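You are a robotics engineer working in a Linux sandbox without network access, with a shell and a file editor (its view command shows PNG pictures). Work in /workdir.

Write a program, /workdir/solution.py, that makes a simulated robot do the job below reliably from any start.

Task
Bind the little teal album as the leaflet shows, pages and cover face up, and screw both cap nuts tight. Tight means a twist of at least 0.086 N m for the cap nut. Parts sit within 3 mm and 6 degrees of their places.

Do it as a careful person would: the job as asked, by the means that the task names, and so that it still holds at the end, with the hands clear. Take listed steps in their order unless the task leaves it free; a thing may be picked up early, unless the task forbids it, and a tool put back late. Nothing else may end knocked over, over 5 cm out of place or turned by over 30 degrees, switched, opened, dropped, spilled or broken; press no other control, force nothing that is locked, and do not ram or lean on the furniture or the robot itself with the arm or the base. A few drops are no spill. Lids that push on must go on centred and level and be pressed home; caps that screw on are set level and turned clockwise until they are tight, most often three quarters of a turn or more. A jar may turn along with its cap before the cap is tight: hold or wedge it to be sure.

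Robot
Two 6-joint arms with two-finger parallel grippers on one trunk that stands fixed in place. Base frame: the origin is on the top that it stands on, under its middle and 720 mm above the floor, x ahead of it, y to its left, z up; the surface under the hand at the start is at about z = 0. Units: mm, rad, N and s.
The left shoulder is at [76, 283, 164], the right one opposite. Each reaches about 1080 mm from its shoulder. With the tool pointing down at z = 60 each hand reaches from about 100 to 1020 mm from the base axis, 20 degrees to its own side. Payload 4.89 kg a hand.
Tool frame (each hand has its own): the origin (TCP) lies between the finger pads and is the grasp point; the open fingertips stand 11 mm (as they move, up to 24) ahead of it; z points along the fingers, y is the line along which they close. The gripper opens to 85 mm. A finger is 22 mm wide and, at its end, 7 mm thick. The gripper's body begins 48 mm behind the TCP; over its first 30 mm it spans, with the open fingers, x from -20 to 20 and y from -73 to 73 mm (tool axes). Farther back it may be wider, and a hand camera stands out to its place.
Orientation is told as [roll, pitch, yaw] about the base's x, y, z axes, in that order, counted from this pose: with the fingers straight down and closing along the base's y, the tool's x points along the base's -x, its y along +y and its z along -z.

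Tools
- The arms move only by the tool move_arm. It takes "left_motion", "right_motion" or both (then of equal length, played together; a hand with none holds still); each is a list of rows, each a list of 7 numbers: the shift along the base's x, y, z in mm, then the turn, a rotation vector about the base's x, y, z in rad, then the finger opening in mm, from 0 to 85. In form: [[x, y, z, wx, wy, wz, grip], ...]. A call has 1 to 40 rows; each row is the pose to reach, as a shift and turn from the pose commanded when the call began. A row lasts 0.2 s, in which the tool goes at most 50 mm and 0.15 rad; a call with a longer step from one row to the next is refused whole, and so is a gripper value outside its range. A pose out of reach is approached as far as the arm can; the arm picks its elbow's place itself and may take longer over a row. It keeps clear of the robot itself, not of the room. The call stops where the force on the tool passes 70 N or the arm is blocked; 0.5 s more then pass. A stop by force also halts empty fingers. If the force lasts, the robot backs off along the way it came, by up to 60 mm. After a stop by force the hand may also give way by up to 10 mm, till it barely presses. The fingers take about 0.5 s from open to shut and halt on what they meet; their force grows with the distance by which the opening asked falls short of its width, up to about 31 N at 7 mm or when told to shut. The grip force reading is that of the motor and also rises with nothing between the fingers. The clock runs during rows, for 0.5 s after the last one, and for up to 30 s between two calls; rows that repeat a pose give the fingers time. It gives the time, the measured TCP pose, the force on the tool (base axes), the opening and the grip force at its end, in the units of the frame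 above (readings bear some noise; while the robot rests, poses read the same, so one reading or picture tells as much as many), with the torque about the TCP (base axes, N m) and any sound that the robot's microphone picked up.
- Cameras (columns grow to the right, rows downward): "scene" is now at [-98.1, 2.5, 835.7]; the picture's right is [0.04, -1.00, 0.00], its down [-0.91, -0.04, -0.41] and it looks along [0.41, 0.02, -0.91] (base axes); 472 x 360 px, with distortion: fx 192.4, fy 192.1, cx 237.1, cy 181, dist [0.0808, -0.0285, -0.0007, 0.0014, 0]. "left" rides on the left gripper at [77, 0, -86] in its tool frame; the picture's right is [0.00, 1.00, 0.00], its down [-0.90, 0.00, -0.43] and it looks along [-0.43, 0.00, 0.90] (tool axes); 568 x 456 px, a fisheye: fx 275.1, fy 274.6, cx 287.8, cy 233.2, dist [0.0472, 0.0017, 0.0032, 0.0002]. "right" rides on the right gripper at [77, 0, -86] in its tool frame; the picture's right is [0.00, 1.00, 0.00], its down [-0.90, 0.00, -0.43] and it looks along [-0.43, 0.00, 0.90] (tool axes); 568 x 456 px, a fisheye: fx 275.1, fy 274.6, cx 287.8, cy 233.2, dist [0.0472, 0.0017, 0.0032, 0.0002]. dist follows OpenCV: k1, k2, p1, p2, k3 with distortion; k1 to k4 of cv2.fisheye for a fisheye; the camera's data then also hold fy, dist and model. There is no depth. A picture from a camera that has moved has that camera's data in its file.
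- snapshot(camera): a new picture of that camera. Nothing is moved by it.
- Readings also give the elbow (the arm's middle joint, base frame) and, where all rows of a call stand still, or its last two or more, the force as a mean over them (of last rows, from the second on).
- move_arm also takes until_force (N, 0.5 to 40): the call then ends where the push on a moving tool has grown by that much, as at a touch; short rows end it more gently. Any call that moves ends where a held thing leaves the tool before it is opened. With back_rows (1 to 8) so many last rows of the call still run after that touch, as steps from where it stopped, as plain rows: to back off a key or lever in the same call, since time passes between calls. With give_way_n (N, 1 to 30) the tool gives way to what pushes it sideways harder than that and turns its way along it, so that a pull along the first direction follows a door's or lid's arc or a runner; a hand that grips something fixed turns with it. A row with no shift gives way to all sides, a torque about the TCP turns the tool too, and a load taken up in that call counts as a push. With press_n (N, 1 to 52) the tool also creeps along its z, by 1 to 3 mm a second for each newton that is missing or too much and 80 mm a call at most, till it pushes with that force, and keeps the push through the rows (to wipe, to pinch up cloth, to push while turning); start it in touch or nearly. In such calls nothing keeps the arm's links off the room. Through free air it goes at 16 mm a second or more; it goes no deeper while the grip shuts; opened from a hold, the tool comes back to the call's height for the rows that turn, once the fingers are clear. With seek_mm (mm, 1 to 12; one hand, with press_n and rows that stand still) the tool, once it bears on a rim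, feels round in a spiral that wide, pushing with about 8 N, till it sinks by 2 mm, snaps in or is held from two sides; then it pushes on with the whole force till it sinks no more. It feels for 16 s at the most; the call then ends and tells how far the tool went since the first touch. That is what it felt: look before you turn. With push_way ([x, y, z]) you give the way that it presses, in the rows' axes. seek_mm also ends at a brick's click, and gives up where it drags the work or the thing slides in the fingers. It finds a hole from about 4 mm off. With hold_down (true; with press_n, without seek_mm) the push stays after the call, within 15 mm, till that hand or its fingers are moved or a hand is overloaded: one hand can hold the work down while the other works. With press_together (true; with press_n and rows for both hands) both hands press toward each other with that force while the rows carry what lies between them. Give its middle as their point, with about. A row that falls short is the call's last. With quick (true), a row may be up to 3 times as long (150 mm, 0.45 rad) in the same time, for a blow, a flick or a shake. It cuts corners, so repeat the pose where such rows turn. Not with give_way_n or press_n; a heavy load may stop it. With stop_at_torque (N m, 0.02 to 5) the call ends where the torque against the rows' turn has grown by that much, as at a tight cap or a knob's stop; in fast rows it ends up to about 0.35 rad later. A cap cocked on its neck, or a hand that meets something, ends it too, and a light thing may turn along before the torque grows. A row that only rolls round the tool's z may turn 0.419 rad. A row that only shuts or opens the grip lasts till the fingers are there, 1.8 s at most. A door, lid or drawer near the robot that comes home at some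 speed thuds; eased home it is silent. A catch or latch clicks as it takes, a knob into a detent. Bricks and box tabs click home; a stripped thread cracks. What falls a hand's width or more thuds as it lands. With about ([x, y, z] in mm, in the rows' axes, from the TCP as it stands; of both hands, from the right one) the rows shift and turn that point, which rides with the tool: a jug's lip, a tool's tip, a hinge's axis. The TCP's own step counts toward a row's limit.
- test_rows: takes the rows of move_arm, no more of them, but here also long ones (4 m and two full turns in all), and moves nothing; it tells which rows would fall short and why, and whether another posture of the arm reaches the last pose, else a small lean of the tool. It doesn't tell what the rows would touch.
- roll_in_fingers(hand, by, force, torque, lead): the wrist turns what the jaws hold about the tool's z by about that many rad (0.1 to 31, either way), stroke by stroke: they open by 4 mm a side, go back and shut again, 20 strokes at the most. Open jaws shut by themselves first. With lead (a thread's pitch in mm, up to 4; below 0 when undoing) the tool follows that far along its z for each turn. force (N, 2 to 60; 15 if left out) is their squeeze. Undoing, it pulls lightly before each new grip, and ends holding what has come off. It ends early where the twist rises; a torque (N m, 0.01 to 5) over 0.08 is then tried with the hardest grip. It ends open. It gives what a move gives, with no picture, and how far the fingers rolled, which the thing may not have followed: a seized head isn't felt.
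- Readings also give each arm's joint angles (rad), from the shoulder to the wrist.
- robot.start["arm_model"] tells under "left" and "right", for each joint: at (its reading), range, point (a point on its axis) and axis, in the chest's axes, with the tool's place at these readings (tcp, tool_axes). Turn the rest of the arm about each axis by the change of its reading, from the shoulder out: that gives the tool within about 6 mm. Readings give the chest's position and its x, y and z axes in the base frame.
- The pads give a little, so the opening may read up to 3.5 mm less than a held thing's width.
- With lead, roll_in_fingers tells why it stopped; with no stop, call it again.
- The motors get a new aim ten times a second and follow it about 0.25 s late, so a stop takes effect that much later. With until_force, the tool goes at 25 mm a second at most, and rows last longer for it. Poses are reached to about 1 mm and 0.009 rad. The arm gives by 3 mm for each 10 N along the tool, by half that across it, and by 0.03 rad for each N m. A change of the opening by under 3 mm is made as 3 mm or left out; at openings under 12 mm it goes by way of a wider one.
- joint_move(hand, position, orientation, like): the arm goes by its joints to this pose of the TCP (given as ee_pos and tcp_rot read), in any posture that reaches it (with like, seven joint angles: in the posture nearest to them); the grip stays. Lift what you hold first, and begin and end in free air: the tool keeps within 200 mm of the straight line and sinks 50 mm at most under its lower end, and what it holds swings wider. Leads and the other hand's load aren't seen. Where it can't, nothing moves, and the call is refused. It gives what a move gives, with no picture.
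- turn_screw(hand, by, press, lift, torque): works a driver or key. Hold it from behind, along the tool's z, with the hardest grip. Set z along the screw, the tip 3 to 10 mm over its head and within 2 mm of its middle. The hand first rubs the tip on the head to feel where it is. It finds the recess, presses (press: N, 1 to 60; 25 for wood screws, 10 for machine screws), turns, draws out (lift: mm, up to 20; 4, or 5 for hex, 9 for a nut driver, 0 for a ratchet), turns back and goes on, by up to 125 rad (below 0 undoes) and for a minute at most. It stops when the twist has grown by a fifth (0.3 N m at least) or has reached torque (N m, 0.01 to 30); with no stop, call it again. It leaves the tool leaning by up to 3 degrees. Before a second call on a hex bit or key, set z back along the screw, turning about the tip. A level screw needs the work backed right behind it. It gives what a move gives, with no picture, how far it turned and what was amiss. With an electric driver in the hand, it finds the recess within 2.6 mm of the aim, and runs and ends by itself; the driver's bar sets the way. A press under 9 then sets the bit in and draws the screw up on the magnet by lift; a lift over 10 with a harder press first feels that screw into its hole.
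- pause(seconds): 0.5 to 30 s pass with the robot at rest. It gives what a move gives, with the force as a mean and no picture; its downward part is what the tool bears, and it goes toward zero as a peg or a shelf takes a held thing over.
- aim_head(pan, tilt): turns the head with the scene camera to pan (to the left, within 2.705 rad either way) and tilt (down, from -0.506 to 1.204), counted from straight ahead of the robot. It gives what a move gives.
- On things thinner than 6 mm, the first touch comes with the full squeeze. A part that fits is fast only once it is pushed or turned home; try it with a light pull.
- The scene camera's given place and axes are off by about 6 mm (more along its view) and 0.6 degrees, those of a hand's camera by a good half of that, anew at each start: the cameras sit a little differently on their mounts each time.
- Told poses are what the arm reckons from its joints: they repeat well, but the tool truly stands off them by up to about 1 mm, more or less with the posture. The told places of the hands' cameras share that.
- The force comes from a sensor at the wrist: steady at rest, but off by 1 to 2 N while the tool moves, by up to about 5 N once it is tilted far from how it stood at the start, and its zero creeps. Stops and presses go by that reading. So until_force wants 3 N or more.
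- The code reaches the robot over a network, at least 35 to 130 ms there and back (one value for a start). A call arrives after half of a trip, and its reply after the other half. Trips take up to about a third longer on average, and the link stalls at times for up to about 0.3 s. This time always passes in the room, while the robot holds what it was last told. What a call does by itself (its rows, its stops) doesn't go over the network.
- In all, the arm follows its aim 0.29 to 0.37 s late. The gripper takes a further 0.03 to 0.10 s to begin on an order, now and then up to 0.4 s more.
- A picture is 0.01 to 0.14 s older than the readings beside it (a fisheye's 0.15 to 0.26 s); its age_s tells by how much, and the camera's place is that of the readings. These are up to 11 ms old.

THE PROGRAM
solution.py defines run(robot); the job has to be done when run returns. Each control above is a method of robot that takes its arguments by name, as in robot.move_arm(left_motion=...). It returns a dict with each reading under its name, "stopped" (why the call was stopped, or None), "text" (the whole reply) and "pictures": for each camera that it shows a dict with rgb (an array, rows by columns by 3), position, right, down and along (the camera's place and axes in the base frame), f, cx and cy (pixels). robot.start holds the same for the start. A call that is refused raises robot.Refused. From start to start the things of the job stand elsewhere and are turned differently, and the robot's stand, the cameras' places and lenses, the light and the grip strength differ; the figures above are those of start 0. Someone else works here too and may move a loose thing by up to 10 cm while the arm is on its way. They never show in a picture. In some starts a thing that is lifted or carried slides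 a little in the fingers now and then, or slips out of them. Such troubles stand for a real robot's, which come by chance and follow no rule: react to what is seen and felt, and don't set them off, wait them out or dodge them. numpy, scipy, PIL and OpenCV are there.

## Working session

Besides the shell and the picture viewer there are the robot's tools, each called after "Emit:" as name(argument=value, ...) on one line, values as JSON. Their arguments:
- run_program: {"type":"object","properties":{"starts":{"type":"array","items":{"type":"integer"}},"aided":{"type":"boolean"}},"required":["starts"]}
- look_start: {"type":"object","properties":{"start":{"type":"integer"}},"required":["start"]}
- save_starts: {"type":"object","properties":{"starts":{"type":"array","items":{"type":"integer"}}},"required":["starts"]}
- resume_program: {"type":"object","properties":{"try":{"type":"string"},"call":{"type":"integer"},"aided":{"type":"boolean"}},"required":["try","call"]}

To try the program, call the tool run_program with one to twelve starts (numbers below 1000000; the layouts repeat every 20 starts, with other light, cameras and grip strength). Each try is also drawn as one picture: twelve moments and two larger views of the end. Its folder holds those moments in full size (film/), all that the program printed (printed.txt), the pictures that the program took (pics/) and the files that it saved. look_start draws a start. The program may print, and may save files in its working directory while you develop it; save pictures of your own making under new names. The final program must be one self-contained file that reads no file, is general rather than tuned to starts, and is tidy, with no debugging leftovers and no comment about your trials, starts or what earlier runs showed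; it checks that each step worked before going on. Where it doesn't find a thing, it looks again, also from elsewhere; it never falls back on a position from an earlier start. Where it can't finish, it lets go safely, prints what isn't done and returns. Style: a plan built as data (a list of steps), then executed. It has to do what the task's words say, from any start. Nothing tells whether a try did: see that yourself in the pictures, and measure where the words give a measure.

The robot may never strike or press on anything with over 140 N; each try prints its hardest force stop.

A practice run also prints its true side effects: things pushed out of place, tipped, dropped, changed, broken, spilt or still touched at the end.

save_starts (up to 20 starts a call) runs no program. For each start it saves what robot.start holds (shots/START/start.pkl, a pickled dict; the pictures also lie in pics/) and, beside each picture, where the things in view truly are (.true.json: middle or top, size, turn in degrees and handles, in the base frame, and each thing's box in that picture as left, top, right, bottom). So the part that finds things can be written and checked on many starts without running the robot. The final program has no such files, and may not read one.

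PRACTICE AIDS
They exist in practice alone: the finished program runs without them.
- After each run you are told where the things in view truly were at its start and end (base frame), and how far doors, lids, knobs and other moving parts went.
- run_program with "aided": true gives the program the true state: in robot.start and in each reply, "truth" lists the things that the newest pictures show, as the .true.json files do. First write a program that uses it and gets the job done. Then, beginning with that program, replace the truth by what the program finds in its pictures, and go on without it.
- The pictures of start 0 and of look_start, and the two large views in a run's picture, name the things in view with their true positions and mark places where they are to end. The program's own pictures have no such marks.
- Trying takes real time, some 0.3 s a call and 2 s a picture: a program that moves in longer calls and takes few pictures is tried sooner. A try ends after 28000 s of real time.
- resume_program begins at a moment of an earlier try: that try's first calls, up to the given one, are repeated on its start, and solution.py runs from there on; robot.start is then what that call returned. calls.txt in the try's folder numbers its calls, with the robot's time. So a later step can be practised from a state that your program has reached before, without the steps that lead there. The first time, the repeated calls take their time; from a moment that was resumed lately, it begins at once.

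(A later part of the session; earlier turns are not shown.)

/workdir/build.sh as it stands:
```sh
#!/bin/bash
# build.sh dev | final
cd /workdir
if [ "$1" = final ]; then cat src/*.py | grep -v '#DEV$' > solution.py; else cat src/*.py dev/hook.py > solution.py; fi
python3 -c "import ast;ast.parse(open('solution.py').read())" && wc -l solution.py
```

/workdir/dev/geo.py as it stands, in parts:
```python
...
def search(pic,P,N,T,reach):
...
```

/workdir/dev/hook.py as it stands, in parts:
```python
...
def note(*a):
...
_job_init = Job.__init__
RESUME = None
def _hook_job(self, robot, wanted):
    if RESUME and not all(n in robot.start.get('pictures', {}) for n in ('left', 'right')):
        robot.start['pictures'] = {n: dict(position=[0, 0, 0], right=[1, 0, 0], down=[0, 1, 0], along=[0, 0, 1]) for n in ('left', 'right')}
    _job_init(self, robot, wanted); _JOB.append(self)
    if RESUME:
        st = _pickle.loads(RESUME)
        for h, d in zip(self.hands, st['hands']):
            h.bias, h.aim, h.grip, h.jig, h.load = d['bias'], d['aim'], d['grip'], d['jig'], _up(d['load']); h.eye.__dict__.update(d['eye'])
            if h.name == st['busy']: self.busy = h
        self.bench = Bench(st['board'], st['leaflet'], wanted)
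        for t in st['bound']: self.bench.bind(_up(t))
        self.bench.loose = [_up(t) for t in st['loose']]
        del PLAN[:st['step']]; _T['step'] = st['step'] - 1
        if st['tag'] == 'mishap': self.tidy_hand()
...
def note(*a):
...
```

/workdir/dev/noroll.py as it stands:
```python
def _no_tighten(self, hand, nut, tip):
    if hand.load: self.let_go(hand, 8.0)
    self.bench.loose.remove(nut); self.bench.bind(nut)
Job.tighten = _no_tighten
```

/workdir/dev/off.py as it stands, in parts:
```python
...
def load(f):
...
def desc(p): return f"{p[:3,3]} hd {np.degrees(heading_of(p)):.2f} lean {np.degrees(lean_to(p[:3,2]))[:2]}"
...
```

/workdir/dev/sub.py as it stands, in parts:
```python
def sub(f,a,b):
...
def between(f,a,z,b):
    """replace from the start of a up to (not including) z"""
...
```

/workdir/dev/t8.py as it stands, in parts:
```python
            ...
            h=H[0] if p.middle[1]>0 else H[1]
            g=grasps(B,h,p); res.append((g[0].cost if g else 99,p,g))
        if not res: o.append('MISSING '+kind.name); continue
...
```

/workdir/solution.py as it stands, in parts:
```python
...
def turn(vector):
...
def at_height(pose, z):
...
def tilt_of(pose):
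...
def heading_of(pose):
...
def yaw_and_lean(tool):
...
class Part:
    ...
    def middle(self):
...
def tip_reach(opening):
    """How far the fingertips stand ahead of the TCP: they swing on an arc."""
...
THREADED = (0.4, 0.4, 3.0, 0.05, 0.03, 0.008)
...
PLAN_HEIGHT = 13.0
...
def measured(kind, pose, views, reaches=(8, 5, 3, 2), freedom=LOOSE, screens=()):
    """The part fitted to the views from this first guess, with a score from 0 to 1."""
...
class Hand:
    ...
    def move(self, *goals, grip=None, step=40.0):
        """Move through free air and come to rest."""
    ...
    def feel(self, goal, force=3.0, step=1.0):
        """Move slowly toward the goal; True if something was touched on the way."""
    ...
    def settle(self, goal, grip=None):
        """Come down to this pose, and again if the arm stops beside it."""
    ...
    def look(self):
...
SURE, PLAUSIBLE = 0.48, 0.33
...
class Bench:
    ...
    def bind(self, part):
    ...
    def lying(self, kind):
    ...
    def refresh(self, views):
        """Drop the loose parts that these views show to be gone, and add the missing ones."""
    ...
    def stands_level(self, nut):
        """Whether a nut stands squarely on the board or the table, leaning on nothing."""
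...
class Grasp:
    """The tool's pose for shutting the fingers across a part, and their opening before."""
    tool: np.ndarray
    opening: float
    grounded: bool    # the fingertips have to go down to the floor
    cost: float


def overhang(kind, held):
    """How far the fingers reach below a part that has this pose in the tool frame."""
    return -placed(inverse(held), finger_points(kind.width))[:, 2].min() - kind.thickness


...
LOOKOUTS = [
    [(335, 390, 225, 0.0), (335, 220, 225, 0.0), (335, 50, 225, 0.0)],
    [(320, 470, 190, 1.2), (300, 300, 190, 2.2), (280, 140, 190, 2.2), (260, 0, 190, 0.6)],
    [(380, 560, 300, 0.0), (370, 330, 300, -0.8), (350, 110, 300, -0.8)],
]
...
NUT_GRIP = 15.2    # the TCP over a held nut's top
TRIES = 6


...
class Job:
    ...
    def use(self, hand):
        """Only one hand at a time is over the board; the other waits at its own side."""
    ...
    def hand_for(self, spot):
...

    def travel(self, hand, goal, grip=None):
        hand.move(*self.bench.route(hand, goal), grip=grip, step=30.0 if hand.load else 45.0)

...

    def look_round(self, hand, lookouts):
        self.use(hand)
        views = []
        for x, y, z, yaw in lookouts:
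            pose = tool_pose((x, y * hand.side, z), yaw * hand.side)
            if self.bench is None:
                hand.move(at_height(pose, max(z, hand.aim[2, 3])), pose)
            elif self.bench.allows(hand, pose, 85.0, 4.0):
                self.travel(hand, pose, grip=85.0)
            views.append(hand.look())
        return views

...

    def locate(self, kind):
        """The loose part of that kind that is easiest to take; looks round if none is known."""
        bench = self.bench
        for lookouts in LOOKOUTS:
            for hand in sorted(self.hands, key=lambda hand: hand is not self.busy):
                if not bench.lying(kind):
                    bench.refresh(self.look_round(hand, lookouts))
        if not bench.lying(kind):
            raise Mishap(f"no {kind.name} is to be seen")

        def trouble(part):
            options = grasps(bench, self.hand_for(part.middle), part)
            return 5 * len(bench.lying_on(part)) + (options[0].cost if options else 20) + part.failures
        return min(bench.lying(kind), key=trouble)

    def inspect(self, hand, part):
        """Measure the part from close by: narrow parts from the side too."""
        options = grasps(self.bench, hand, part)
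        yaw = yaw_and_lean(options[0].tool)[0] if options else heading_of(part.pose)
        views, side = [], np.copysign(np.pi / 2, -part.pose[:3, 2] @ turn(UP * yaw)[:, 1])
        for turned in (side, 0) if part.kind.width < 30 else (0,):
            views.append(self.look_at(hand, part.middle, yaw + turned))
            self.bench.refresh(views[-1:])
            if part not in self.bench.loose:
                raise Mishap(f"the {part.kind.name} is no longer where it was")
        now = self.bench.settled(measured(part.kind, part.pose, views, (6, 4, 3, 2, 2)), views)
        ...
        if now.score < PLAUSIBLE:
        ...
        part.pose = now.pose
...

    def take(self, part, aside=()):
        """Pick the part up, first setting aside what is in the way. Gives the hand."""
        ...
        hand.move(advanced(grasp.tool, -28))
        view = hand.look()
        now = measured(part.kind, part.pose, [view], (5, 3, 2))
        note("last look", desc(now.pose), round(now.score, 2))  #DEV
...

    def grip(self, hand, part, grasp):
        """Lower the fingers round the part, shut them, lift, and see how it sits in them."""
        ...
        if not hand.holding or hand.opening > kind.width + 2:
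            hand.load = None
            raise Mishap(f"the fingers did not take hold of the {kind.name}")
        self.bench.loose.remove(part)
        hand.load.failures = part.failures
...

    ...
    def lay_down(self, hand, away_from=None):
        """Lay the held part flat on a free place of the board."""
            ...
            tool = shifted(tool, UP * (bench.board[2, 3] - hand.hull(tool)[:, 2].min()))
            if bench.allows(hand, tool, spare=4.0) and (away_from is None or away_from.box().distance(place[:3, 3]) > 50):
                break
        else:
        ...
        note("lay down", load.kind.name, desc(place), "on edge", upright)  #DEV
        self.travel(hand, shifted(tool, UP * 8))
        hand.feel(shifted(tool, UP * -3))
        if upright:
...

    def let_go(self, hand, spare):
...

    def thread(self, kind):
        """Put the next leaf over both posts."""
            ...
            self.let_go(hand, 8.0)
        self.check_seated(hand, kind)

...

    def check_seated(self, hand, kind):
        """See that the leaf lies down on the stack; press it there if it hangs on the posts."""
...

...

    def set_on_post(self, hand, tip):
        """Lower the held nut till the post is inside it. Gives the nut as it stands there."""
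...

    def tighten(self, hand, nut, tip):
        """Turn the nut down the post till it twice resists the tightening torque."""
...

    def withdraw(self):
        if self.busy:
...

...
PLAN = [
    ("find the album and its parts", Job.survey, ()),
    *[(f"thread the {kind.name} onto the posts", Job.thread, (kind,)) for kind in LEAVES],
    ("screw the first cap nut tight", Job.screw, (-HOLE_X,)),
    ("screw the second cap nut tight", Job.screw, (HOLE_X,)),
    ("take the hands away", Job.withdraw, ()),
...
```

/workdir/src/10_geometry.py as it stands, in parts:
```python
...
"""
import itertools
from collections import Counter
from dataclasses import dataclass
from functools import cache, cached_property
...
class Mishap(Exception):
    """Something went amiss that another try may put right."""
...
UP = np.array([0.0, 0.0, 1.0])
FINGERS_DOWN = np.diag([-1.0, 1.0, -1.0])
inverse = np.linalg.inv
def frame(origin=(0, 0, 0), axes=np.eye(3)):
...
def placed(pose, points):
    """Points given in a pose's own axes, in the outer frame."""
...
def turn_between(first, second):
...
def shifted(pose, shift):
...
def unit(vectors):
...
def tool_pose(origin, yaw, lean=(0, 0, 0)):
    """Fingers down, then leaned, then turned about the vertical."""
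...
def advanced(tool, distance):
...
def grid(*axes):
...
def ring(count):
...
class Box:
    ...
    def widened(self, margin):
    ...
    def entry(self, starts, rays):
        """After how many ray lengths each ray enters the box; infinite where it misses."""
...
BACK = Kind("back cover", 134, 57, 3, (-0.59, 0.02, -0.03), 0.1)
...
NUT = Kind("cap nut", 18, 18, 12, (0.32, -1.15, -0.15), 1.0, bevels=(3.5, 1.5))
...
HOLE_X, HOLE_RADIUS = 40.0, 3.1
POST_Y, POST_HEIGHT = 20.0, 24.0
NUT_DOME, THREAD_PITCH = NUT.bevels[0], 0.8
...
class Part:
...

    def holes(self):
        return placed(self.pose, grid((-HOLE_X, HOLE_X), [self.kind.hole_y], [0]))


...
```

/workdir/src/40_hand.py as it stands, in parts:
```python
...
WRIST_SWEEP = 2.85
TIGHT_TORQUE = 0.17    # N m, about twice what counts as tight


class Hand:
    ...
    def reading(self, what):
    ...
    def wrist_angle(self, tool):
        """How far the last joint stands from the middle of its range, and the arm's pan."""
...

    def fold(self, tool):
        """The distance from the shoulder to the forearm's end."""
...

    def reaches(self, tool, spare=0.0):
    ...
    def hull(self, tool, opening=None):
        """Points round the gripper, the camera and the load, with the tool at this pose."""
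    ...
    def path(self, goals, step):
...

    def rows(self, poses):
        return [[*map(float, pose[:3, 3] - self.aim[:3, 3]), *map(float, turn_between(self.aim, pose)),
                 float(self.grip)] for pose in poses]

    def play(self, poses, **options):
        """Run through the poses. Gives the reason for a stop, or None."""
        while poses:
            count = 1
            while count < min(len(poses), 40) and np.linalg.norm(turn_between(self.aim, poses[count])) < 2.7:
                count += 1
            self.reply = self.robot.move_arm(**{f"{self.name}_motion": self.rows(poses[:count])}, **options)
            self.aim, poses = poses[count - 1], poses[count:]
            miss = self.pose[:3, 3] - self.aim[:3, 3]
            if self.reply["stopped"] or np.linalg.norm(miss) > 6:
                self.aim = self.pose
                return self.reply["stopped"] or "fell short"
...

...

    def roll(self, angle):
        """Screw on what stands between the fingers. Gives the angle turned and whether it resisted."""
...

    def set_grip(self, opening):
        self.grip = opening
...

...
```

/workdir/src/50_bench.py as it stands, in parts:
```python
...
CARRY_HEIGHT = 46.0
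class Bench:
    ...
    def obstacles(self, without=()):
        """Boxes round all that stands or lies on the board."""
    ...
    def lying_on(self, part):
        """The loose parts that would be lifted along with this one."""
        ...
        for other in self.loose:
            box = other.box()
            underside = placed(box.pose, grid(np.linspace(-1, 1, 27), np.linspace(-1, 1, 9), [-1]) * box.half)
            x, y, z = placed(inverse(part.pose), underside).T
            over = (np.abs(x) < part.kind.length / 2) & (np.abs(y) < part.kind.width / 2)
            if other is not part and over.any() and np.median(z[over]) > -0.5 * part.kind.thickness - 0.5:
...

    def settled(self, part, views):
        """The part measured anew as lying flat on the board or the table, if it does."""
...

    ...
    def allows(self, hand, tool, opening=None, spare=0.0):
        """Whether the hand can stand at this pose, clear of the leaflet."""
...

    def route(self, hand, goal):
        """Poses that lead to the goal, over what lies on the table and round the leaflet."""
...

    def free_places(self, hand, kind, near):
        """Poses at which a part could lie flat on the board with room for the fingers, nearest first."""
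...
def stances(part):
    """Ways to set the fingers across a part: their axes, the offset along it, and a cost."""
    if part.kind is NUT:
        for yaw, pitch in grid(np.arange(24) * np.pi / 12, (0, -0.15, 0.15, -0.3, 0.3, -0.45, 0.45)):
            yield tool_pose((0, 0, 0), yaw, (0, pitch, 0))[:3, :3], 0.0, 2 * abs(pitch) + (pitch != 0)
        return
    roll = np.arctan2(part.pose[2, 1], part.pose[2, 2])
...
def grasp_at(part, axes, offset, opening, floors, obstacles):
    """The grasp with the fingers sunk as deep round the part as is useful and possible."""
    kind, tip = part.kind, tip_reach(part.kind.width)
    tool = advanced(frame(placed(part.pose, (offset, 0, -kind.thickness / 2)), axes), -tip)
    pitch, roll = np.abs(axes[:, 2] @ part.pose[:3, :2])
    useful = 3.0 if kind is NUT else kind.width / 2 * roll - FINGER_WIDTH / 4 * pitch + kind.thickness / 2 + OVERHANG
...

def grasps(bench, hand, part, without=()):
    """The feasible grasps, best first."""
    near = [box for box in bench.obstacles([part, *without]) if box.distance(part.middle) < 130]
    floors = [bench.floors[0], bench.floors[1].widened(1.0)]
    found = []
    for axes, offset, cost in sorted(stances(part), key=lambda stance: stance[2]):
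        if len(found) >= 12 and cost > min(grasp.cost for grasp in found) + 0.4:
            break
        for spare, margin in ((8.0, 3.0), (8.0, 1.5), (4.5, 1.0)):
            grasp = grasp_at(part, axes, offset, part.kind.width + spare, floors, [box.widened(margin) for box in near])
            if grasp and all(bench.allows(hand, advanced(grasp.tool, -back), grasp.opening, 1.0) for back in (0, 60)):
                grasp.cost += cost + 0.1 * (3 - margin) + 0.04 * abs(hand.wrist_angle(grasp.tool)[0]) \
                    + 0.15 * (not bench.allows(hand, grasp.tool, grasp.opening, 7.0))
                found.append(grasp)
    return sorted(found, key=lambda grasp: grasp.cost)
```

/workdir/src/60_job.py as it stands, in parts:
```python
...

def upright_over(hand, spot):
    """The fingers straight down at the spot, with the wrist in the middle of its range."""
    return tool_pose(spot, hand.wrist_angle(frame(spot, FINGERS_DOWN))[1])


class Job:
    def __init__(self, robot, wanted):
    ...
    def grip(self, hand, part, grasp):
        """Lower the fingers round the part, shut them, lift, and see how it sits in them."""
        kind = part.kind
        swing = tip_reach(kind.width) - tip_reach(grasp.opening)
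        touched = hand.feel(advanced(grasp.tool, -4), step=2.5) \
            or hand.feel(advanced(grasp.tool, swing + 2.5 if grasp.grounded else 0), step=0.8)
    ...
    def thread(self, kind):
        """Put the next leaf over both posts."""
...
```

View /workdir/m.png

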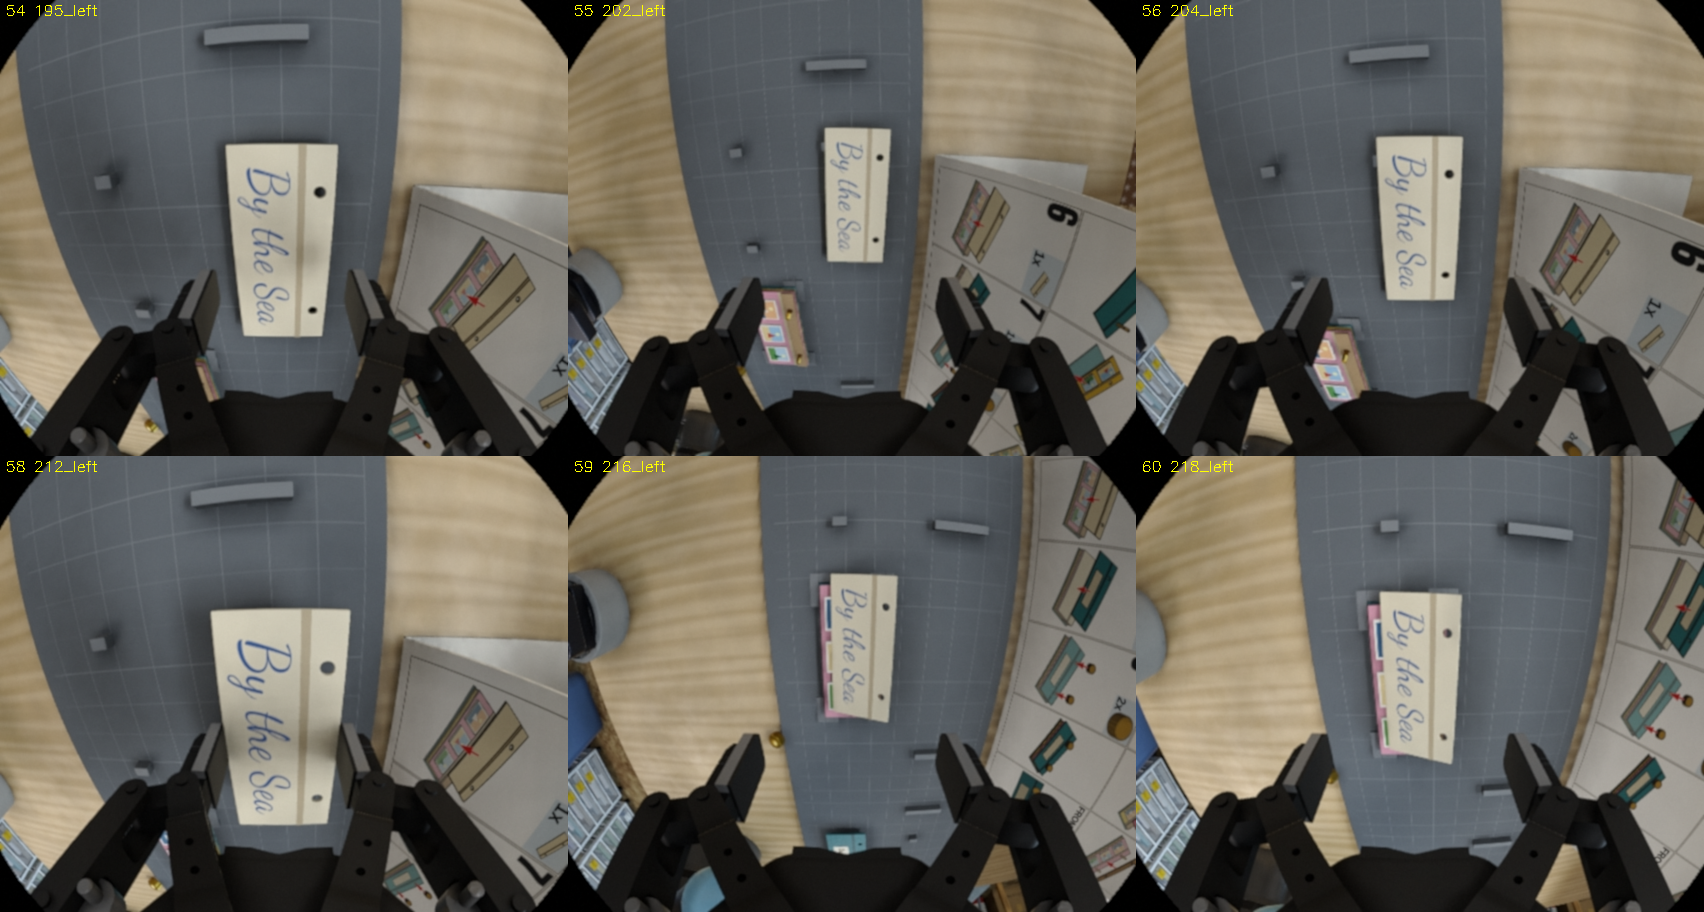

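```bash
cd /workdir && cp -r src /tmp/src_028 && python3 - <<'E'
import sys; sys.path.insert(0,'dev')
from sub import *
# ---- geometry
sub('g','''    def holes(self):
''','''    def underside(self):
        kind = self.kind
        if kind is NUT:
            return placed(self.pose, ring(12) * kind.width / 2 - UP * kind.thickness)
        return placed(self.pose, grid(np.linspace(-0.5, 0.5, 27) * kind.length,
                                      np.linspace(-0.5, 0.5, 9) * kind.width, [-kind.thickness]))

    def holes(self):
''')
# ---- hand
sub('h','''TIGHT_TORQUE = 0.17    # N m, about twice what counts as tight
''','''HARDEST_GRIP = 60.0
''')
between('h','    def rows(self, poses):','    def play(','''    def rows(self, poses):
        rows, turned = [], np.zeros(3)
        for pose in poses:
            vector = turn_between(self.aim, pose)
            turned = min(vector, vector - 2 * np.pi * unit(vector), key=lambda way: np.linalg.norm(way - turned))
            rows.append([*map(float, pose[:3, 3] - self.aim[:3, 3]), *map(float, turned), float(self.grip)])
        return {f"{self.name}_motion": rows}

    def can_follow(self, goals):
        """Whether the arm can go through these poses without meeting the robot or a joint's end."""
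        poses = self.path(goals, 25.0)
        poses = poses[::-int(np.ceil(len(poses) / 40))][::-1]
        return "fall short" not in self.robot.test_rows(**self.rows(poses))["text"]

''')
sub('h','''move_arm(**{f"{self.name}_motion": self.rows(poses[:count])}, **options)''','''move_arm(**self.rows(poses[:count]), **options)''')
between('h','    def roll(self, angle):','    def set_grip(','''    def wipe(self, shift):
        """Move sideways while pressing down on what is under the fingertips."""
        poses = self.path([shifted(self.aim, shift)], 5.0)
        stopped = self.play([self.aim] * 4 + poses + poses[-1:] * 2, press_n=5.0, push_way=[0.0, 0.0, -1.0])
        note("wipe", stopped, desc(self.pose), self.reading("force"))  #DEV
        self.aim = self.pose

    def roll(self, angle, torque):
        """Screw on what stands between the fingers. Gives the angle turned and the torque it withstood."""
        self.reply = self.robot.roll_in_fingers(hand=self.name, by=angle, force=HARDEST_GRIP, torque=torque, lead=THREAD_PITCH)
        self.aim, self.grip, self.load = self.pose, self.opening, None
        stopped = self.reply["stopped"] or ""
        note("roll", self.reply["fingers rolled"], self.reply["strokes"], torque, stopped, desc(self.pose), self.reply.get("sounds", ""))  #DEV
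        slipped = re.search(r"at about ([\\d.]+) N m", stopped)
        if stopped and not slipped and "torque asked for" not in stopped:
            raise Mishap(f"the {self.name} hand could not turn the cap nut: {stopped}")
        return self.reply["fingers rolled"], float(slipped[1]) if slipped else torque if stopped else 0.0

''')
sub('g','import itertools\n','import itertools\nimport re\n')
# ---- bench
sub('b','''            box = other.box()
            underside = placed(box.pose, grid(np.linspace(-1, 1, 27), np.linspace(-1, 1, 9), [-1]) * box.half)
            x, y, z = placed(inverse(part.pose), underside).T
''','''            x, y, z = placed(inverse(part.pose), other.underside()).T
''')
sub('b','''        kind = part.kind
        underside = placed(part.pose, grid((-kind.length / 2, kind.length / 2), (-kind.width / 2, kind.width / 2), [-kind.thickness]))
''','''        kind, underside = part.kind, part.underside()
''')
sub('b','''    def settled(self, part, views):''','''    def on_album(self):
        return self.lying_on(Part(BACK, self.jig))

    def on_posts(self, part):
        """Whether a leaf has both posts in its holes, or a nut has one in its thread."""
        if part.kind is NUT:
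            x, y, z = placed(inverse(self.jig), part.middle)
            return np.hypot(abs(x) - HOLE_X, y - POST_Y) < 3.5 and z < POST_HEIGHT + NUT.thickness - 1
        x, y, z = placed(inverse(self.jig), part.holes()).T
        return np.hypot(np.abs(x) - HOLE_X, y - POST_Y).max() < 3.5 and z.max() < POST_HEIGHT + 1

    def free_posts(self):
        capped = [np.sign(placed(inverse(self.jig), part.middle)[0]) for part in self.bound if part.kind is NUT]
        return [side * HOLE_X for side in (-1, 1) if side not in capped]

    def settled(self, part, views):''')
between('b','    def route(self, hand, goal):','    def free_places(','''    def routes(self, hand, goal):
        """Lists of poses that lead to the goal, over what lies on the table and round the leaflet."""
        start, end = (shifted(pose, UP * max(0.0, CARRY_HEIGHT - hand.hull(pose)[:, 2].min()))
                      for pose in (hand.aim, goal))
        ways = [[]]
        for x, y in (end[:2, 3], start[:2, 3], self.jig[:2, 3], (self.jig[0, 3] + 30, 200 * hand.side),
                     (330, 330 * hand.side), (330, 60 * hand.side)):
            spot = (x, y, max(start[2, 3], end[2, 3]))
            ways.append([frame(spot, start[:3, :3]), frame(spot, end[:3, :3])])
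        for way in ways:
            if all(self.allows(hand, pose, spare=-2.5) for pose in hand.path([start, *way, end], 20.0)[2:]):
                yield [start, *way, end, goal]

''')
sub('b','''        for yaw, pitch in grid(np.arange(24) * np.pi / 12, (0, -0.15, 0.15, -0.3, 0.3, -0.45, 0.45)):
            yield tool_pose((0, 0, 0), yaw, (0, pitch, 0))[:3, :3], 0.0, 2 * abs(pitch) + (pitch != 0)
''','''        for yaw, pitch, offset in grid(np.arange(24) * np.pi / 12, np.arange(-4, 5) * 0.15, (0, -3.5, 3.5, -7, 7)):
            yield tool_pose((0, 0, 0), yaw, (0, pitch, 0))[:3, :3], offset, \\
                2 * abs(pitch) + 0.08 * abs(offset) + bool(pitch or offset)
''')
sub('b','''    tool = advanced(frame(placed(part.pose, (offset, 0, -kind.thickness / 2)), axes), -tip)
''','''    along = axes[:, 0] if kind is NUT else part.pose[:3, 0]
    tool = advanced(frame(placed(part.pose, (0, 0, -kind.thickness / 2)) + offset * along, axes), -tip)
''')
between('b','def grasps(bench, hand, part, without=()):',None,'''def grasps(bench, hand, part, without=()):
    """The feasible grasps, best first."""
    floors, near, found = [bench.floors[0], bench.floors[1].widened(1.0)], [], []
    for box in bench.obstacles([part, *without]):
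        if box.half[:2].min() > 20 and np.isfinite(box.entry(part.middle + 3 * UP, -UP)):
            floors.append(box.widened(1.0))
        elif box.distance(part.middle) < 130:
            near.append(box)
    for axes, offset, cost in sorted(stances(part), key=lambda stance: stance[2]):
        while found and found[0].cost <= cost:
            yield found.pop(0)
        for spare, margin in ((8.0, 3.0), (8.0, 1.5), (4.5, 1.0)):
            grasp = grasp_at(part, axes, offset, part.kind.width + spare, floors, [box.widened(margin) for box in near])
            if grasp and all(bench.allows(hand, advanced(grasp.tool, -back), grasp.opening, 1.0) for back in (0, 60)):
                grasp.cost += cost + 0.1 * (3 - margin) + 0.04 * abs(hand.wrist_angle(grasp.tool)[0]) \\
                    + 0.15 * (not bench.allows(hand, grasp.tool, grasp.opening, 7.0))
                found = sorted(found + [grasp], key=lambda grasp: grasp.cost)
    yield from found


def best_grasp(bench, hand, part, without=()):
    return next(grasps(bench, hand, part, without), None)


def drags(bench, hand, part):
    """Ways to draw a part to where it can be grasped: the pose of the shut fingers on it, and the shift."""
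    boxes = bench.floors + [box for box in bench.obstacles([part]) if box.distance(part.middle) < 240]
    spots = grid((0,), (0,), [0]) if part.kind is NUT else grid((0, -25, 25, -55, 55), (0, -4, 4), [part.kind.relief])

    def runs_into_something(points, shift, clearance):
        swept = points + np.linspace(0, 1, 16)[:, None, None] * shift
        return any(box.distance(swept).min() < min(clearance, box.distance(part.underside() + 1.5 * UP).min() - 0.3)
                   for box in boxes)

    for distance, direction in itertools.product((25, 50, 80, 110), ring(12)):
        shift = distance * direction
        moved = Part(part.kind, shifted(part.pose, shift))
        if not hand.reaches(upright_over(hand, moved.middle + 20 * UP), 4.0) \\
                or runs_into_something(part.underside() + 1.5 * UP, shift, 0.0) or not best_grasp(bench, hand, moved, [part]):
            continue
        for pitch, spot in itertools.product((0, -0.3, 0.3, -0.55, 0.55, -0.8, 0.8), placed(part.pose, spots)):
            for yaw in np.arange(12) * np.pi / 6:
                tool = tool_pose((0, 0, 0), yaw, (0, pitch, 0))
                points = hand.hull(tool, 0.0)
                tool = shifted(tool, spot - points[points[:, 2] < points[:, 2].min() + 0.5].mean(0))
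                if all(bench.allows(hand, shifted(tool, share * shift), 0.0, 3.0) for share in (0, 0.5, 1)) \\
                        and not runs_into_something(hand.hull(tool, 0.0), shift, 1.0):
                    yield tool, shift

''')
sub('j','''def upright_over(hand, spot):
    """The fingers straight down at the spot, with the wrist in the middle of its range."""
    return tool_pose(spot, hand.wrist_angle(frame(spot, FINGERS_DOWN))[1])


''','')
sub('h','''    def fold(self, tool):''','''    def upright_over(self, spot):
        """The fingers straight down at the spot, with the wrist in the middle of its range."""
        return tool_pose(spot, self.wrist_angle(frame(spot, FINGERS_DOWN))[1])

    def fold(self, tool):''')
sub('b','upright_over(hand, moved','hand.upright_over(moved')
E
grep -n "upright_over\|grasps(\|on_posts" src/60_job.py
```

```text
130:            options = grasps(bench, self.hand_for(part.middle), part)
136:        options = grasps(self.bench, hand, part)
157:        options = grasps(bench, hand, part)
162:                           if other.box().distance(part.middle) < 100 and grasps(bench, hand, part, [other])]
268:    def on_posts(self, part):
276:        if self.on_posts(part):
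339:        if part.score < SURE or not self.on_posts(part):
370:        axes = upright_over(hand, tip)[:3, :3] @ load.pose[:3, :3]
392:                tool = upright_over(hand, at_height(frame(tip), nut.middle[2] + NUT_GRIP)[:3, 3])
```

```bash
cd /workdir && python3 - <<'E'
import sys; sys.path.insert(0,'dev')
from sub import *
sub('j','''TRIES = 6
''','''TIGHT = 0.086      # N m
# The torques asked in successive rolls: the later ones are for pads that slip before they reach the first.
TORQUES = [1.6 * TIGHT] * 5 + [1.45 * TIGHT, 1.3 * TIGHT, 1.2 * TIGHT]
TRIES = 8
''')
between('j','    def travel(self, hand, goal, grip=None):','    def look_round(','''    def route(self, hand, goal, *onward):
        """A way to the goal, and on from there, that the arm can follow; None if there is none."""
        return next((way for way in self.bench.routes(hand, goal) if hand.can_follow([*way, *onward])), None)

    def travel(self, hand, goal, *onward, grip=None):
        way = self.route(hand, goal, *onward)
        if way is None:
            raise Mishap(f"the {hand.name} hand finds no clear way")
        hand.move(*way, grip=grip, step=30.0 if hand.load else 45.0)

    def look_at(self, hand, spot, yaw, height=85.0):
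        """A view of the spot from the nearest place over it that the hand can take."""
        shifts = sorted(grid(np.arange(-125, 126, 25), np.arange(-125, 126, 25), [height]), key=np.linalg.norm)
        for shift, turned in itertools.product(shifts, (0, np.pi)):
            pose = tool_pose(spot + shift, yaw + turned)
            way = self.bench.allows(hand, pose, 85.0, 4.0) and self.route(hand, pose)
            if way:
                hand.move(*way, grip=85.0, step=45.0)
                return hand.look()
        raise Mishap(f"the {hand.name} hand cannot get over a part")

''')
between('j','    def locate(self, kind):','        views, side = [],','''    def locate(self, kind):
        """The loose part of that kind to deal with first; looks round if any is missing."""
        bench = self.bench
        for lookouts in LOOKOUTS:
            for hand in sorted(self.hands, key=lambda hand: hand is not self.busy):
                if len(bench.lying(kind)) < bench.wanted[kind]:
                    bench.refresh(self.look_round(hand, lookouts))
        if not bench.lying(kind):
            raise Mishap(f"no {kind.name} is to be seen")
        for part in bench.on_album():
            if part.kind is kind:
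                return part
            self.lay_down(self.take(part))

        def trouble(part):
            grasp = best_grasp(bench, self.hand_for(part.middle), part)
            return 5 * len(bench.lying_on(part)) + (grasp.cost if grasp else 20) + part.failures
        return min(bench.lying(kind), key=trouble)

    def inspect(self, hand, part):
        """Measure the part from close by: narrow parts from the side too."""
        grasp = best_grasp(self.bench, hand, part)
        yaw = yaw_and_lean(grasp.tool)[0] if grasp else heading_of(part.pose)
''')
between('j','        options = grasps(bench, hand, part)\n        others','        view = hand.look()\n        now = measured(part.kind, part.pose, [view], (5, 3, 2))','''        grasp = self.choose_grasp(hand, part)
        others = [other for other in bench.loose if other is not part and other not in aside]
        in_the_way = [other for other in bench.lying_on(part) if other in others]
        if not grasp:
            in_the_way += [other for other in others
                           if other.box().distance(part.middle) < 100 and best_grasp(bench, hand, part, [other])
                           and not best_grasp(bench, hand, part)]
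        if in_the_way:
            note("in the way", in_the_way[0].kind.name)  #DEV
            self.lay_down(self.take(in_the_way[0], (*aside, part)), away_from=part)
            return self.take(part, (*aside, in_the_way[0]))
        if not grasp or part.failures % 4 == 3:
            self.draw_clear(hand, part)
            raise Mishap(f"there was no room to grasp the {part.kind.name}")
        note("grasp", desc(grasp.tool), "open", grasp.opening, "grounded", grasp.grounded, "cost", round(grasp.cost, 2))  #DEV
        self.travel(hand, *grasp.approach(), grip=grasp.opening)
        hand.move(advanced(grasp.tool, -28))
''')
sub('j','''    def grip(self, hand, part, grasp):''','''    def choose_grasp(self, hand, part):
        """The best grasp that the arm can reach; after failures, another one."""
        options = itertools.islice(grasps(self.bench, hand, part), 120)
        reachable = (grasp for grasp in options if self.route(hand, *grasp.approach()))
        return [None, *itertools.islice(reachable, 1 + 3 * (part.failures % 4))][-1]

    def draw_clear(self, hand, part):
        """Press the shut fingers on a part that cannot be grasped, and draw it to a better place."""
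        part.failures += 4 - part.failures % 4
        for tool, shift in itertools.islice(drags(self.bench, hand, part), 120):
            way = [shifted(tool, offset) for offset in (UP * 12, -2 * UP, shift, shift + UP * 30)]
            if self.route(hand, *way):
                note("drag", part.kind.name, desc(tool), "by", shift)  #DEV
                self.travel(hand, *way, grip=0.0)
                hand.feel(shifted(tool, UP * -5))
                hand.wipe(shift)
                hand.move(shifted(hand.aim, UP * 30), step=8.0)
                part.pose = shifted(part.pose, shift)
                return

    def grip(self, hand, part, grasp):''')
sub('b','''    cost: float

''','''    cost: float

    def approach(self):
        """The poses before, at and after the grasp."""
        return advanced(self.tool, -60), self.tool, shifted(self.tool, UP * 35)

''')
sub('j','''            if bench.allows(hand, tool, spare=4.0) and (away_from is None or away_from.box().distance(place[:3, 3]) > 50):
''','''            if bench.allows(hand, tool, spare=4.0) and (away_from is None or away_from.box().distance(place[:3, 3]) > 50) \\
                    and self.route(hand, shifted(tool, UP * 8), tool):
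''')
sub('j','''        self.travel(hand, shifted(tool, UP * 8))
''','''        self.travel(hand, shifted(tool, UP * 8), tool)
''')
sub('j','''            hand.load = None
            self.bench.refresh([self.look_at(hand, at_height(hand.aim, PLAN_HEIGHT)[:3, 3], yaw_and_lean(hand.aim)[0], 150)])
''','''            kind, spot, yaw = hand.load.kind, at_height(hand.aim, PLAN_HEIGHT)[:3, 3], yaw_and_lean(hand.aim)[0]
            hand.load = None
            if np.linalg.norm(spot - self.bench.jig[:3, 3]) < 110:
                found = [self.nut_on_post(hand, x) for x in self.bench.free_posts()] if kind is NUT \\
                    else [self.leaf_on_posts(hand, kind)]
                self.bench.loose += filter(None, found)
            self.bench.refresh([self.look_at(hand, spot, yaw, 150)])
''')
between('j','    def on_posts(self, part):','    def thread(self, kind):','')
sub('j','''        if self.on_posts(part):
            hand = self.use(self.hand_for(part.middle))
''','''        if self.bench.on_posts(part) and part.failures < 2:
            hand = self.use(self.hand_for(part.middle))
''')
between('j','    def check_seated(self, hand, kind):','    def set_on_post(','''    def leaf_on_posts(self, hand, kind):
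        """The next leaf as it lies or hangs on the posts; None if it is not there."""
        seat = self.seat(hand, kind)
        view = self.look_at(hand, seat[:3, 3], 0.0, 55)
        part = measured(kind, seat, [view], (3, 2, 2), THREADED)
        for rise, pitch in ((5, 0), (4, 0.06), (4, -0.06), (10, 0), (8, 0.12), (8, -0.12), (15, 0)):
            if part.score < 0.7:
                hanging = measured(kind, seat @ frame((0, 0, rise), turn((0, pitch, 0))), [view], (6, 4, 3, 2), THREADED)
                part = hanging if hanging.score > part.score + 0.1 else part
        note("on posts?", desc(part.pose), round(part.score, 2), "rise", placed(inverse(seat), part.holes())[:, 2])  #DEV
        return part if part.score > SURE and self.bench.on_posts(part) else None

    def press_home(self, hand, kind):
        """See that the leaf lies down on the stack; press it there while it hangs on the posts."""
        seat = self.seat(hand, kind)
        for _ in range(4):
            part = self.leaf_on_posts(hand, kind)
            if part is None:
                self.bench.refresh([self.look_at(hand, seat[:3, 3], np.pi / 2, 120)])
                raise Mishap(f"the {kind.name} did not stay on the posts")
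            rise = placed(inverse(seat), part.holes())[:, 2]
            if np.abs(rise).max() < 1.3:
                return self.bench.bind(part)
            press = tool_pose(placed(seat, (0, kind.hole_y, tip_reach(0))), heading_of(seat))
            self.travel(hand, shifted(press, UP * (rise.max() + 4)), grip=0.0)
            hand.feel(shifted(press, UP * -3), force=6.0)
            if abs(hand.pose[2, 3] - press[2, 3]) < 1.0:
                return self.bench.bind(Part(kind, seat))
        part.failures = 2
        self.bench.loose.append(part)
        raise Mishap(f"the {kind.name} does not lie down on the stack")

    # ------------------------------------------------------------ the cap nuts

    def screw(self):
        """Set a cap nut on a free post, unless one stands there already, and turn it tight."""
        bench = self.bench
        nut = next((nut for nut in bench.lying(NUT) if bench.on_posts(nut)), None)
        if nut:
            hand = self.use(self.busy or self.hand_for(nut.middle))
        else:
            nut = self.locate(NUT)
            hand = self.take(nut)
            if tilt_of(hand.load.pose) > 0.05 or abs(hand.load.middle[0]) > 2.5 or not bench.stands_level(nut):
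                raise Mishap("the cap nut had to be stood level first")
            nut = self.set_on_post(hand, placed(hand.jig, (bench.free_posts()[0], POST_Y, POST_HEIGHT)))
        self.tighten(hand, nut)

''')
sub('j','self.check_seated(hand, kind)','self.press_home(hand, kind)')
sub('j','axes = upright_over(hand, tip)','axes = hand.upright_over(tip)')
between('j','    def tighten(self, hand, nut, tip):','    def withdraw(self):','''    def nut_on_post(self, hand, post_x):
        """The nut that stands or sits on that post; None if there is none."""
        tip = placed(hand.jig, (post_x, POST_Y, POST_HEIGHT))
        views = [self.look_at(hand, tip, yaw, 50) for yaw in (np.pi / 2, 0.0)]
        tops = (hand.jig[2, 3] + self.bench.height + NUT.thickness, tip[2] + NUT.thickness - 3.5)
        nut = max((measured(NUT, frame((*tip[:2], top)), views) for top in tops), key=lambda nut: nut.score)
        note("nut", desc(nut.pose), round(nut.score, 2), "over its seat", round(nut.middle[2] - tops[0], 2))  #DEV
        return nut if nut.score > PLAUSIBLE and self.bench.on_posts(nut) else None

    def tighten(self, hand, nut):
        """Turn the nut down the post till it has twice withstood the torque; then see that it is down."""
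        post_x = np.copysign(HOLE_X, placed(inverse(hand.jig), nut.middle)[0])
        post = hand.jig @ frame((post_x, POST_Y, self.bench.height))
        seated, withstood = post[2, 3] + NUT.thickness, 0
        if hand.load and abs(hand.load.middle[0]) > 1.2:
            hand.set_grip(NUT.width + 8)
            hand.load = None
        for torque in TORQUES:
            if not hand.load:
                tool = hand.upright_over(at_height(post, nut.middle[2] + NUT_GRIP)[:3, 3])
                if np.linalg.norm((hand.aim - tool)[:3, 3]) > 8:
                    self.travel(hand, shifted(tool, UP * 20), grip=NUT.width + 8)
                hand.settle(tool)
            angle, borne = hand.roll(6.0 if withstood else 14.0, torque)
            nut.pose = at_height(nut.pose, max(seated, nut.middle[2] - THREAD_PITCH * angle / (2 * np.pi)))
            withstood += borne > 1.15 * TIGHT
            if withstood > 1 and borne > 1.15 * TIGHT:
                break
        hand.move(advanced(hand.aim, -22), step=8.0)
        seen = self.nut_on_post(hand, post_x)
        if seen is None:
            self.bench.loose.remove(nut)
            raise Mishap("the cap nut did not stay on its post")
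        nut.pose = seen.pose
        if withstood < 2 or seen.middle[2] > seated + 2.0:
            raise Mishap("the cap nut does not come tight")
        self.bench.loose.remove(nut)
        self.bench.bind(seen)

''')
sub('j','Job.screw, (-HOLE_X,))','Job.screw, ())')
sub('j','Job.screw, (HOLE_X,))','Job.screw, ())')
open('dev/noroll.py','w').write('''def _no_tighten(self, hand, nut):
    if hand.load: self.let_go(hand, 8.0)
    self.bench.loose.remove(nut); self.bench.bind(nut)
Job.tighten = _no_tighten
''')
E
sed -i 's/g=grasps(B,h,p);/g=[x for x in [best_grasp(B,h,p)] if x];/' dev/t8.py; ./build.sh dev; python3 -c "import ast;ast.parse(open('solution.py').read())"; cd dev; time python3 t8.py 7 19 10 17 0
```

```text
1699 solution.py
7 ye 0.1 | sp 0.3 | pi 0.0 | sp 0.9(dx0 mis[3. 9.] oh1 op8 r-3)G | cr 1.5(dx-0 mis[-0. -9.] oh0 op8 r-13)G | fr 1.0(dx7 mis[ -0. -21.] oh4 op8 r1) | ca 0.0 | ca 1.9(dx-7 mis[-0. -9.] oh-2 op8 r0) 4s
19 ye 0.0 | sp 0.4 | pi 0.1 | sp 3.3(dx16 mis[-49.   0.] oh12 op8 r49)G | cr 0.3 | fr 1.0(dx7 mis[ -0. -21.] oh4 op8 r1) | ca 0.0 | ca 2.0(dx-7 mis[ 0. -9.] oh-2 op8 r-0) TILT 2s
10 ye 1.2(dx16 mis[ 0. -9.] oh1 op8 r1)G | sp 0.1 | pi 0.6(dx16 mis[-0. -9.] oh2 op8 r3) | sp 0.2 | cr 0.0 | fr 1.0(dx15 mis[ -0. -15.] oh4 op8 r1) | ca 0.0 TILT | ca 0.0 1s
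17 ye 0.4 | sp 0.8(dx8 mis[ 0. -9.] oh0 op8 r-13) | pi 0.1 | sp 1.1(dx-25 mis[-0. -9.] oh-0 op8 r-2)G | cr 0.5 | fr 1.1(dx-1 mis[ -0. -21.] oh4 op8 r1) | ca 0.0 TILT | ca 0.0 TILT 2s
0 ye 0.3 | sp 0.3 | pi 1.0(dx1 mis[  2. -21.] oh6 op8 r6) | sp 0.7(dx-0 mis[-0. -9.] oh0 op8 r1)G | cr 0.3 | fr 1.3(dx-7 mis[ -0. -28.] oh5 op8 r0) | ca 0.0 | ca 0.0 TILT 1s
real	1m31.306s
user	1m30.805s
sys	0m0.543s
```

```bash
cd /workdir && cat > dev/res.py <<'E'
"""res.py run:cp [run:cp ...] [extra.py] : build solution.py to resume at those checkpoints; prints the call numbers"""
import sys, pickle, subprocess
subprocess.run(['/workdir/build.sh', 'dev'], stdout=subprocess.DEVNULL)
states, extra = {}, ''
for a in sys.argv[1:]:
    if a.endswith('.py'): extra += '\n' + open(a).read(); continue
    run, cp = a.split(':')
    raw = pickle.load(open(f'/workdir/runs/{run}/states.pkl', 'rb'))[int(cp)]; st = pickle.loads(raw)
    states[st['time']] = raw
    L = [l.split() for l in open(f'/workdir/runs/{run}/calls.txt')]
    best = min(abs(float(l[1]) - st['time']) for l in L)
    print(run, st['tag'], st['step'], st['time'], [' '.join(l) for l in L if abs(float(l[1]) - st['time']) < best + 0.25])
s = open('/workdir/solution.py').read().replace('RESUME = None', f'RESUME = {states!r}')
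open('/workdir/solution.py', 'w').write(s + extra)
E
python3 - <<'E'
s=open('/workdir/dev/hook.py').read()
s=s.replace("st = _pickle.loads(RESUME)","st = _pickle.loads(RESUME[min(RESUME, key=lambda t: abs(t - robot.start['time']))])")
open('/workdir/dev/hook.py','w').write(s)
E
cat > /tmp/one.py <<'E'
_screw = Job.screw
def _once(self, *a):
    _T['n'] = _T.get('n', 0)
    if _T['n'] >= 1: return
    _T['fn'](self, *a); _T['n'] += 1
for _i, (_n, _f, _a) in enumerate(PLAN[:-1]):
    def _mk(f):
        def g(self, *a):
            if _T.get('done'): return
            f(self, *a); _T['done'] = True
        return g
    PLAN[_i] = (_n, _mk(_f), _a)
E
cp /tmp/one.py dev/one.py; python3 dev/res.py 028_start10:8 028_start17:5 028_start19:10 dev/one.py
```

```text
028_start10 mishap 5 342.6 ['181 342.6 s move_arm']
028_start17 mishap 2 257.4 ['131 257.4 s move_arm']
028_start19 mishap 8 746.8 ['250 746.8 s move_arm', '251 746.9 s snapshot']
```

Emit:
resume_program(try="028_start10", call=181, aided=true)

```text
start 10: the program ran to its end; ended at 492 s after 109 calls; force stops 0; side effects: none; picture: runs/030_start10/film.png
truly, at the start (base frame, mm): yellow album page middle [340.0, -255.0, 9.0], turned 53.0 degrees; spacer strip middle [210.0, 41.0, 7.0], turned 5.0 degrees; pink album page middle [461.0, 312.0, 8.0], turned 23.0 degrees; spacer strip middle [399.0, -451.0, 17.0], turned -166.0 degrees; cream album page middle [395.0, 105.0, 17.0], turned -91.0 degrees; front cover middle [290.0, -395.0, 18.0], turned -88.0 degrees; cap nut middle [213.0, -165.0, 9.0], turned 152.0 degrees; cap nut middle [397.0, -501.0, 12.0], turned 139.0 degrees; album leaflet middle [570.0, -65.0, 133.0], turned -90.0 degrees; iron heat dial middle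 [820.0, 45.0, 238.0], turned to 0.0 degrees (shut 0.0, open 270.0); iron middle [820.0, 60.0, 235.0], turned -90.0 degrees; quilt square middle [818.0, -382.0, 160.0], its own corners [[973.0, -210.0, 160.0], [669.0, -227.0, 163.0], [674.0, -534.0, 161.0], [977.0, -518.0, 167.0]], 100% lying open; album project board middle [340.0, -65.0, 8.0], turned -90.0 degrees; back cover middle [300.0, -65.0, 20.0], turned -90.0 degrees; ironing board middle [820.0, -350.0, -281.0], turned -90.0 degrees
truly, at the end (base frame, mm): yellow album page middle [300.0, -65.0, 12.0], turned -90.0 degrees; pink album page middle [301.0, -65.0, 17.0], turned -90.0 degrees; cream album page middle [301.0, -65.0, 20.0], turned -90.0 degrees; front cover middle [290.0, -395.0, 18.0], turned -88.0 degrees; cap nut middle [213.0, -165.0, 9.0], turned 152.0 degrees; cap nut middle [397.0, -501.0, 12.0], turned 139.0 degrees
truly, parts that move: iron heat dial turns from 0 (shut) to 270 (open) degrees: 0 at the start, 0 to 0 on the way, 0 at the end
The album is bound.
```

Emit:
resume_program(try="028_start17", call=131, aided=true)

```text
start 17: the program ran to its end; ended at 275 s after 11 calls; force stops 0; side effects: none; picture: runs/031_start17/film.png
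truly, at the start (base frame, mm): yellow album page middle [362.0, -238.0, 14.0], turned -29.0 degrees; spacer strip middle [409.0, 178.0, 8.0], turned 4.0 degrees; pink album page middle [426.0, 256.0, 15.0], turned 28.0 degrees; spacer strip middle [326.0, -436.0, 19.0], turned -118.0 degrees; cream album page middle [343.0, 91.0, 12.0], turned 63.0 degrees; front cover middle [290.0, -395.0, 18.0], turned -88.0 degrees; cap nut middle [228.0, 26.0, 12.0], turned -76.0 degrees; cap nut middle [213.0, -139.0, 9.0], turned -54.0 degrees; album leaflet middle [570.0, -65.0, 133.0], turned -90.0 degrees; quilt square middle [818.0, -382.0, 160.0], its own corners [[973.0, -210.0, 160.0], [669.0, -228.0, 163.0], [674.0, -534.0, 161.0], [977.0, -518.0, 167.0]], 100% lying open; ironing board middle [820.0, -350.0, -281.0], turned -90.0 degrees; iron heat dial middle [820.0, 45.0, 238.0], turned to 0.0 degrees (shut 0.0, open 270.0); iron middle [820.0, 60.0, 235.0], turned -90.0 degrees; album project board middle [340.0, -65.0, 8.0], turned -90.0 degrees; back cover middle [300.0, -65.0, 20.0], turned -90.0 degrees
truly, at the end (base frame, mm): yellow album page middle [300.0, -65.0, 12.0], turned -90.0 degrees; spacer strip middle [409.0, 178.0, 8.0], turned 4.0 degrees; pink album page middle [427.0, 256.0, 15.0], turned 28.0 degrees; spacer strip middle [319.0, -65.0, 13.0], turned 90.0 degrees; cream album page middle [343.0, 91.0, 12.0], turned 63.0 degrees; front cover middle [289.0, -395.0, 18.0], turned -88.0 degrees; cap nut middle [228.0, 26.0, 12.0], turned -76.0 degrees; cap nut middle [213.0, -139.0, 9.0], turned -54.0 degrees
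truly, parts that move: iron heat dial turns from 0 (shut) to 270 (open) degrees: 0 at the start, 0 to 0 on the way, 0 at the end
The album is bound.
```

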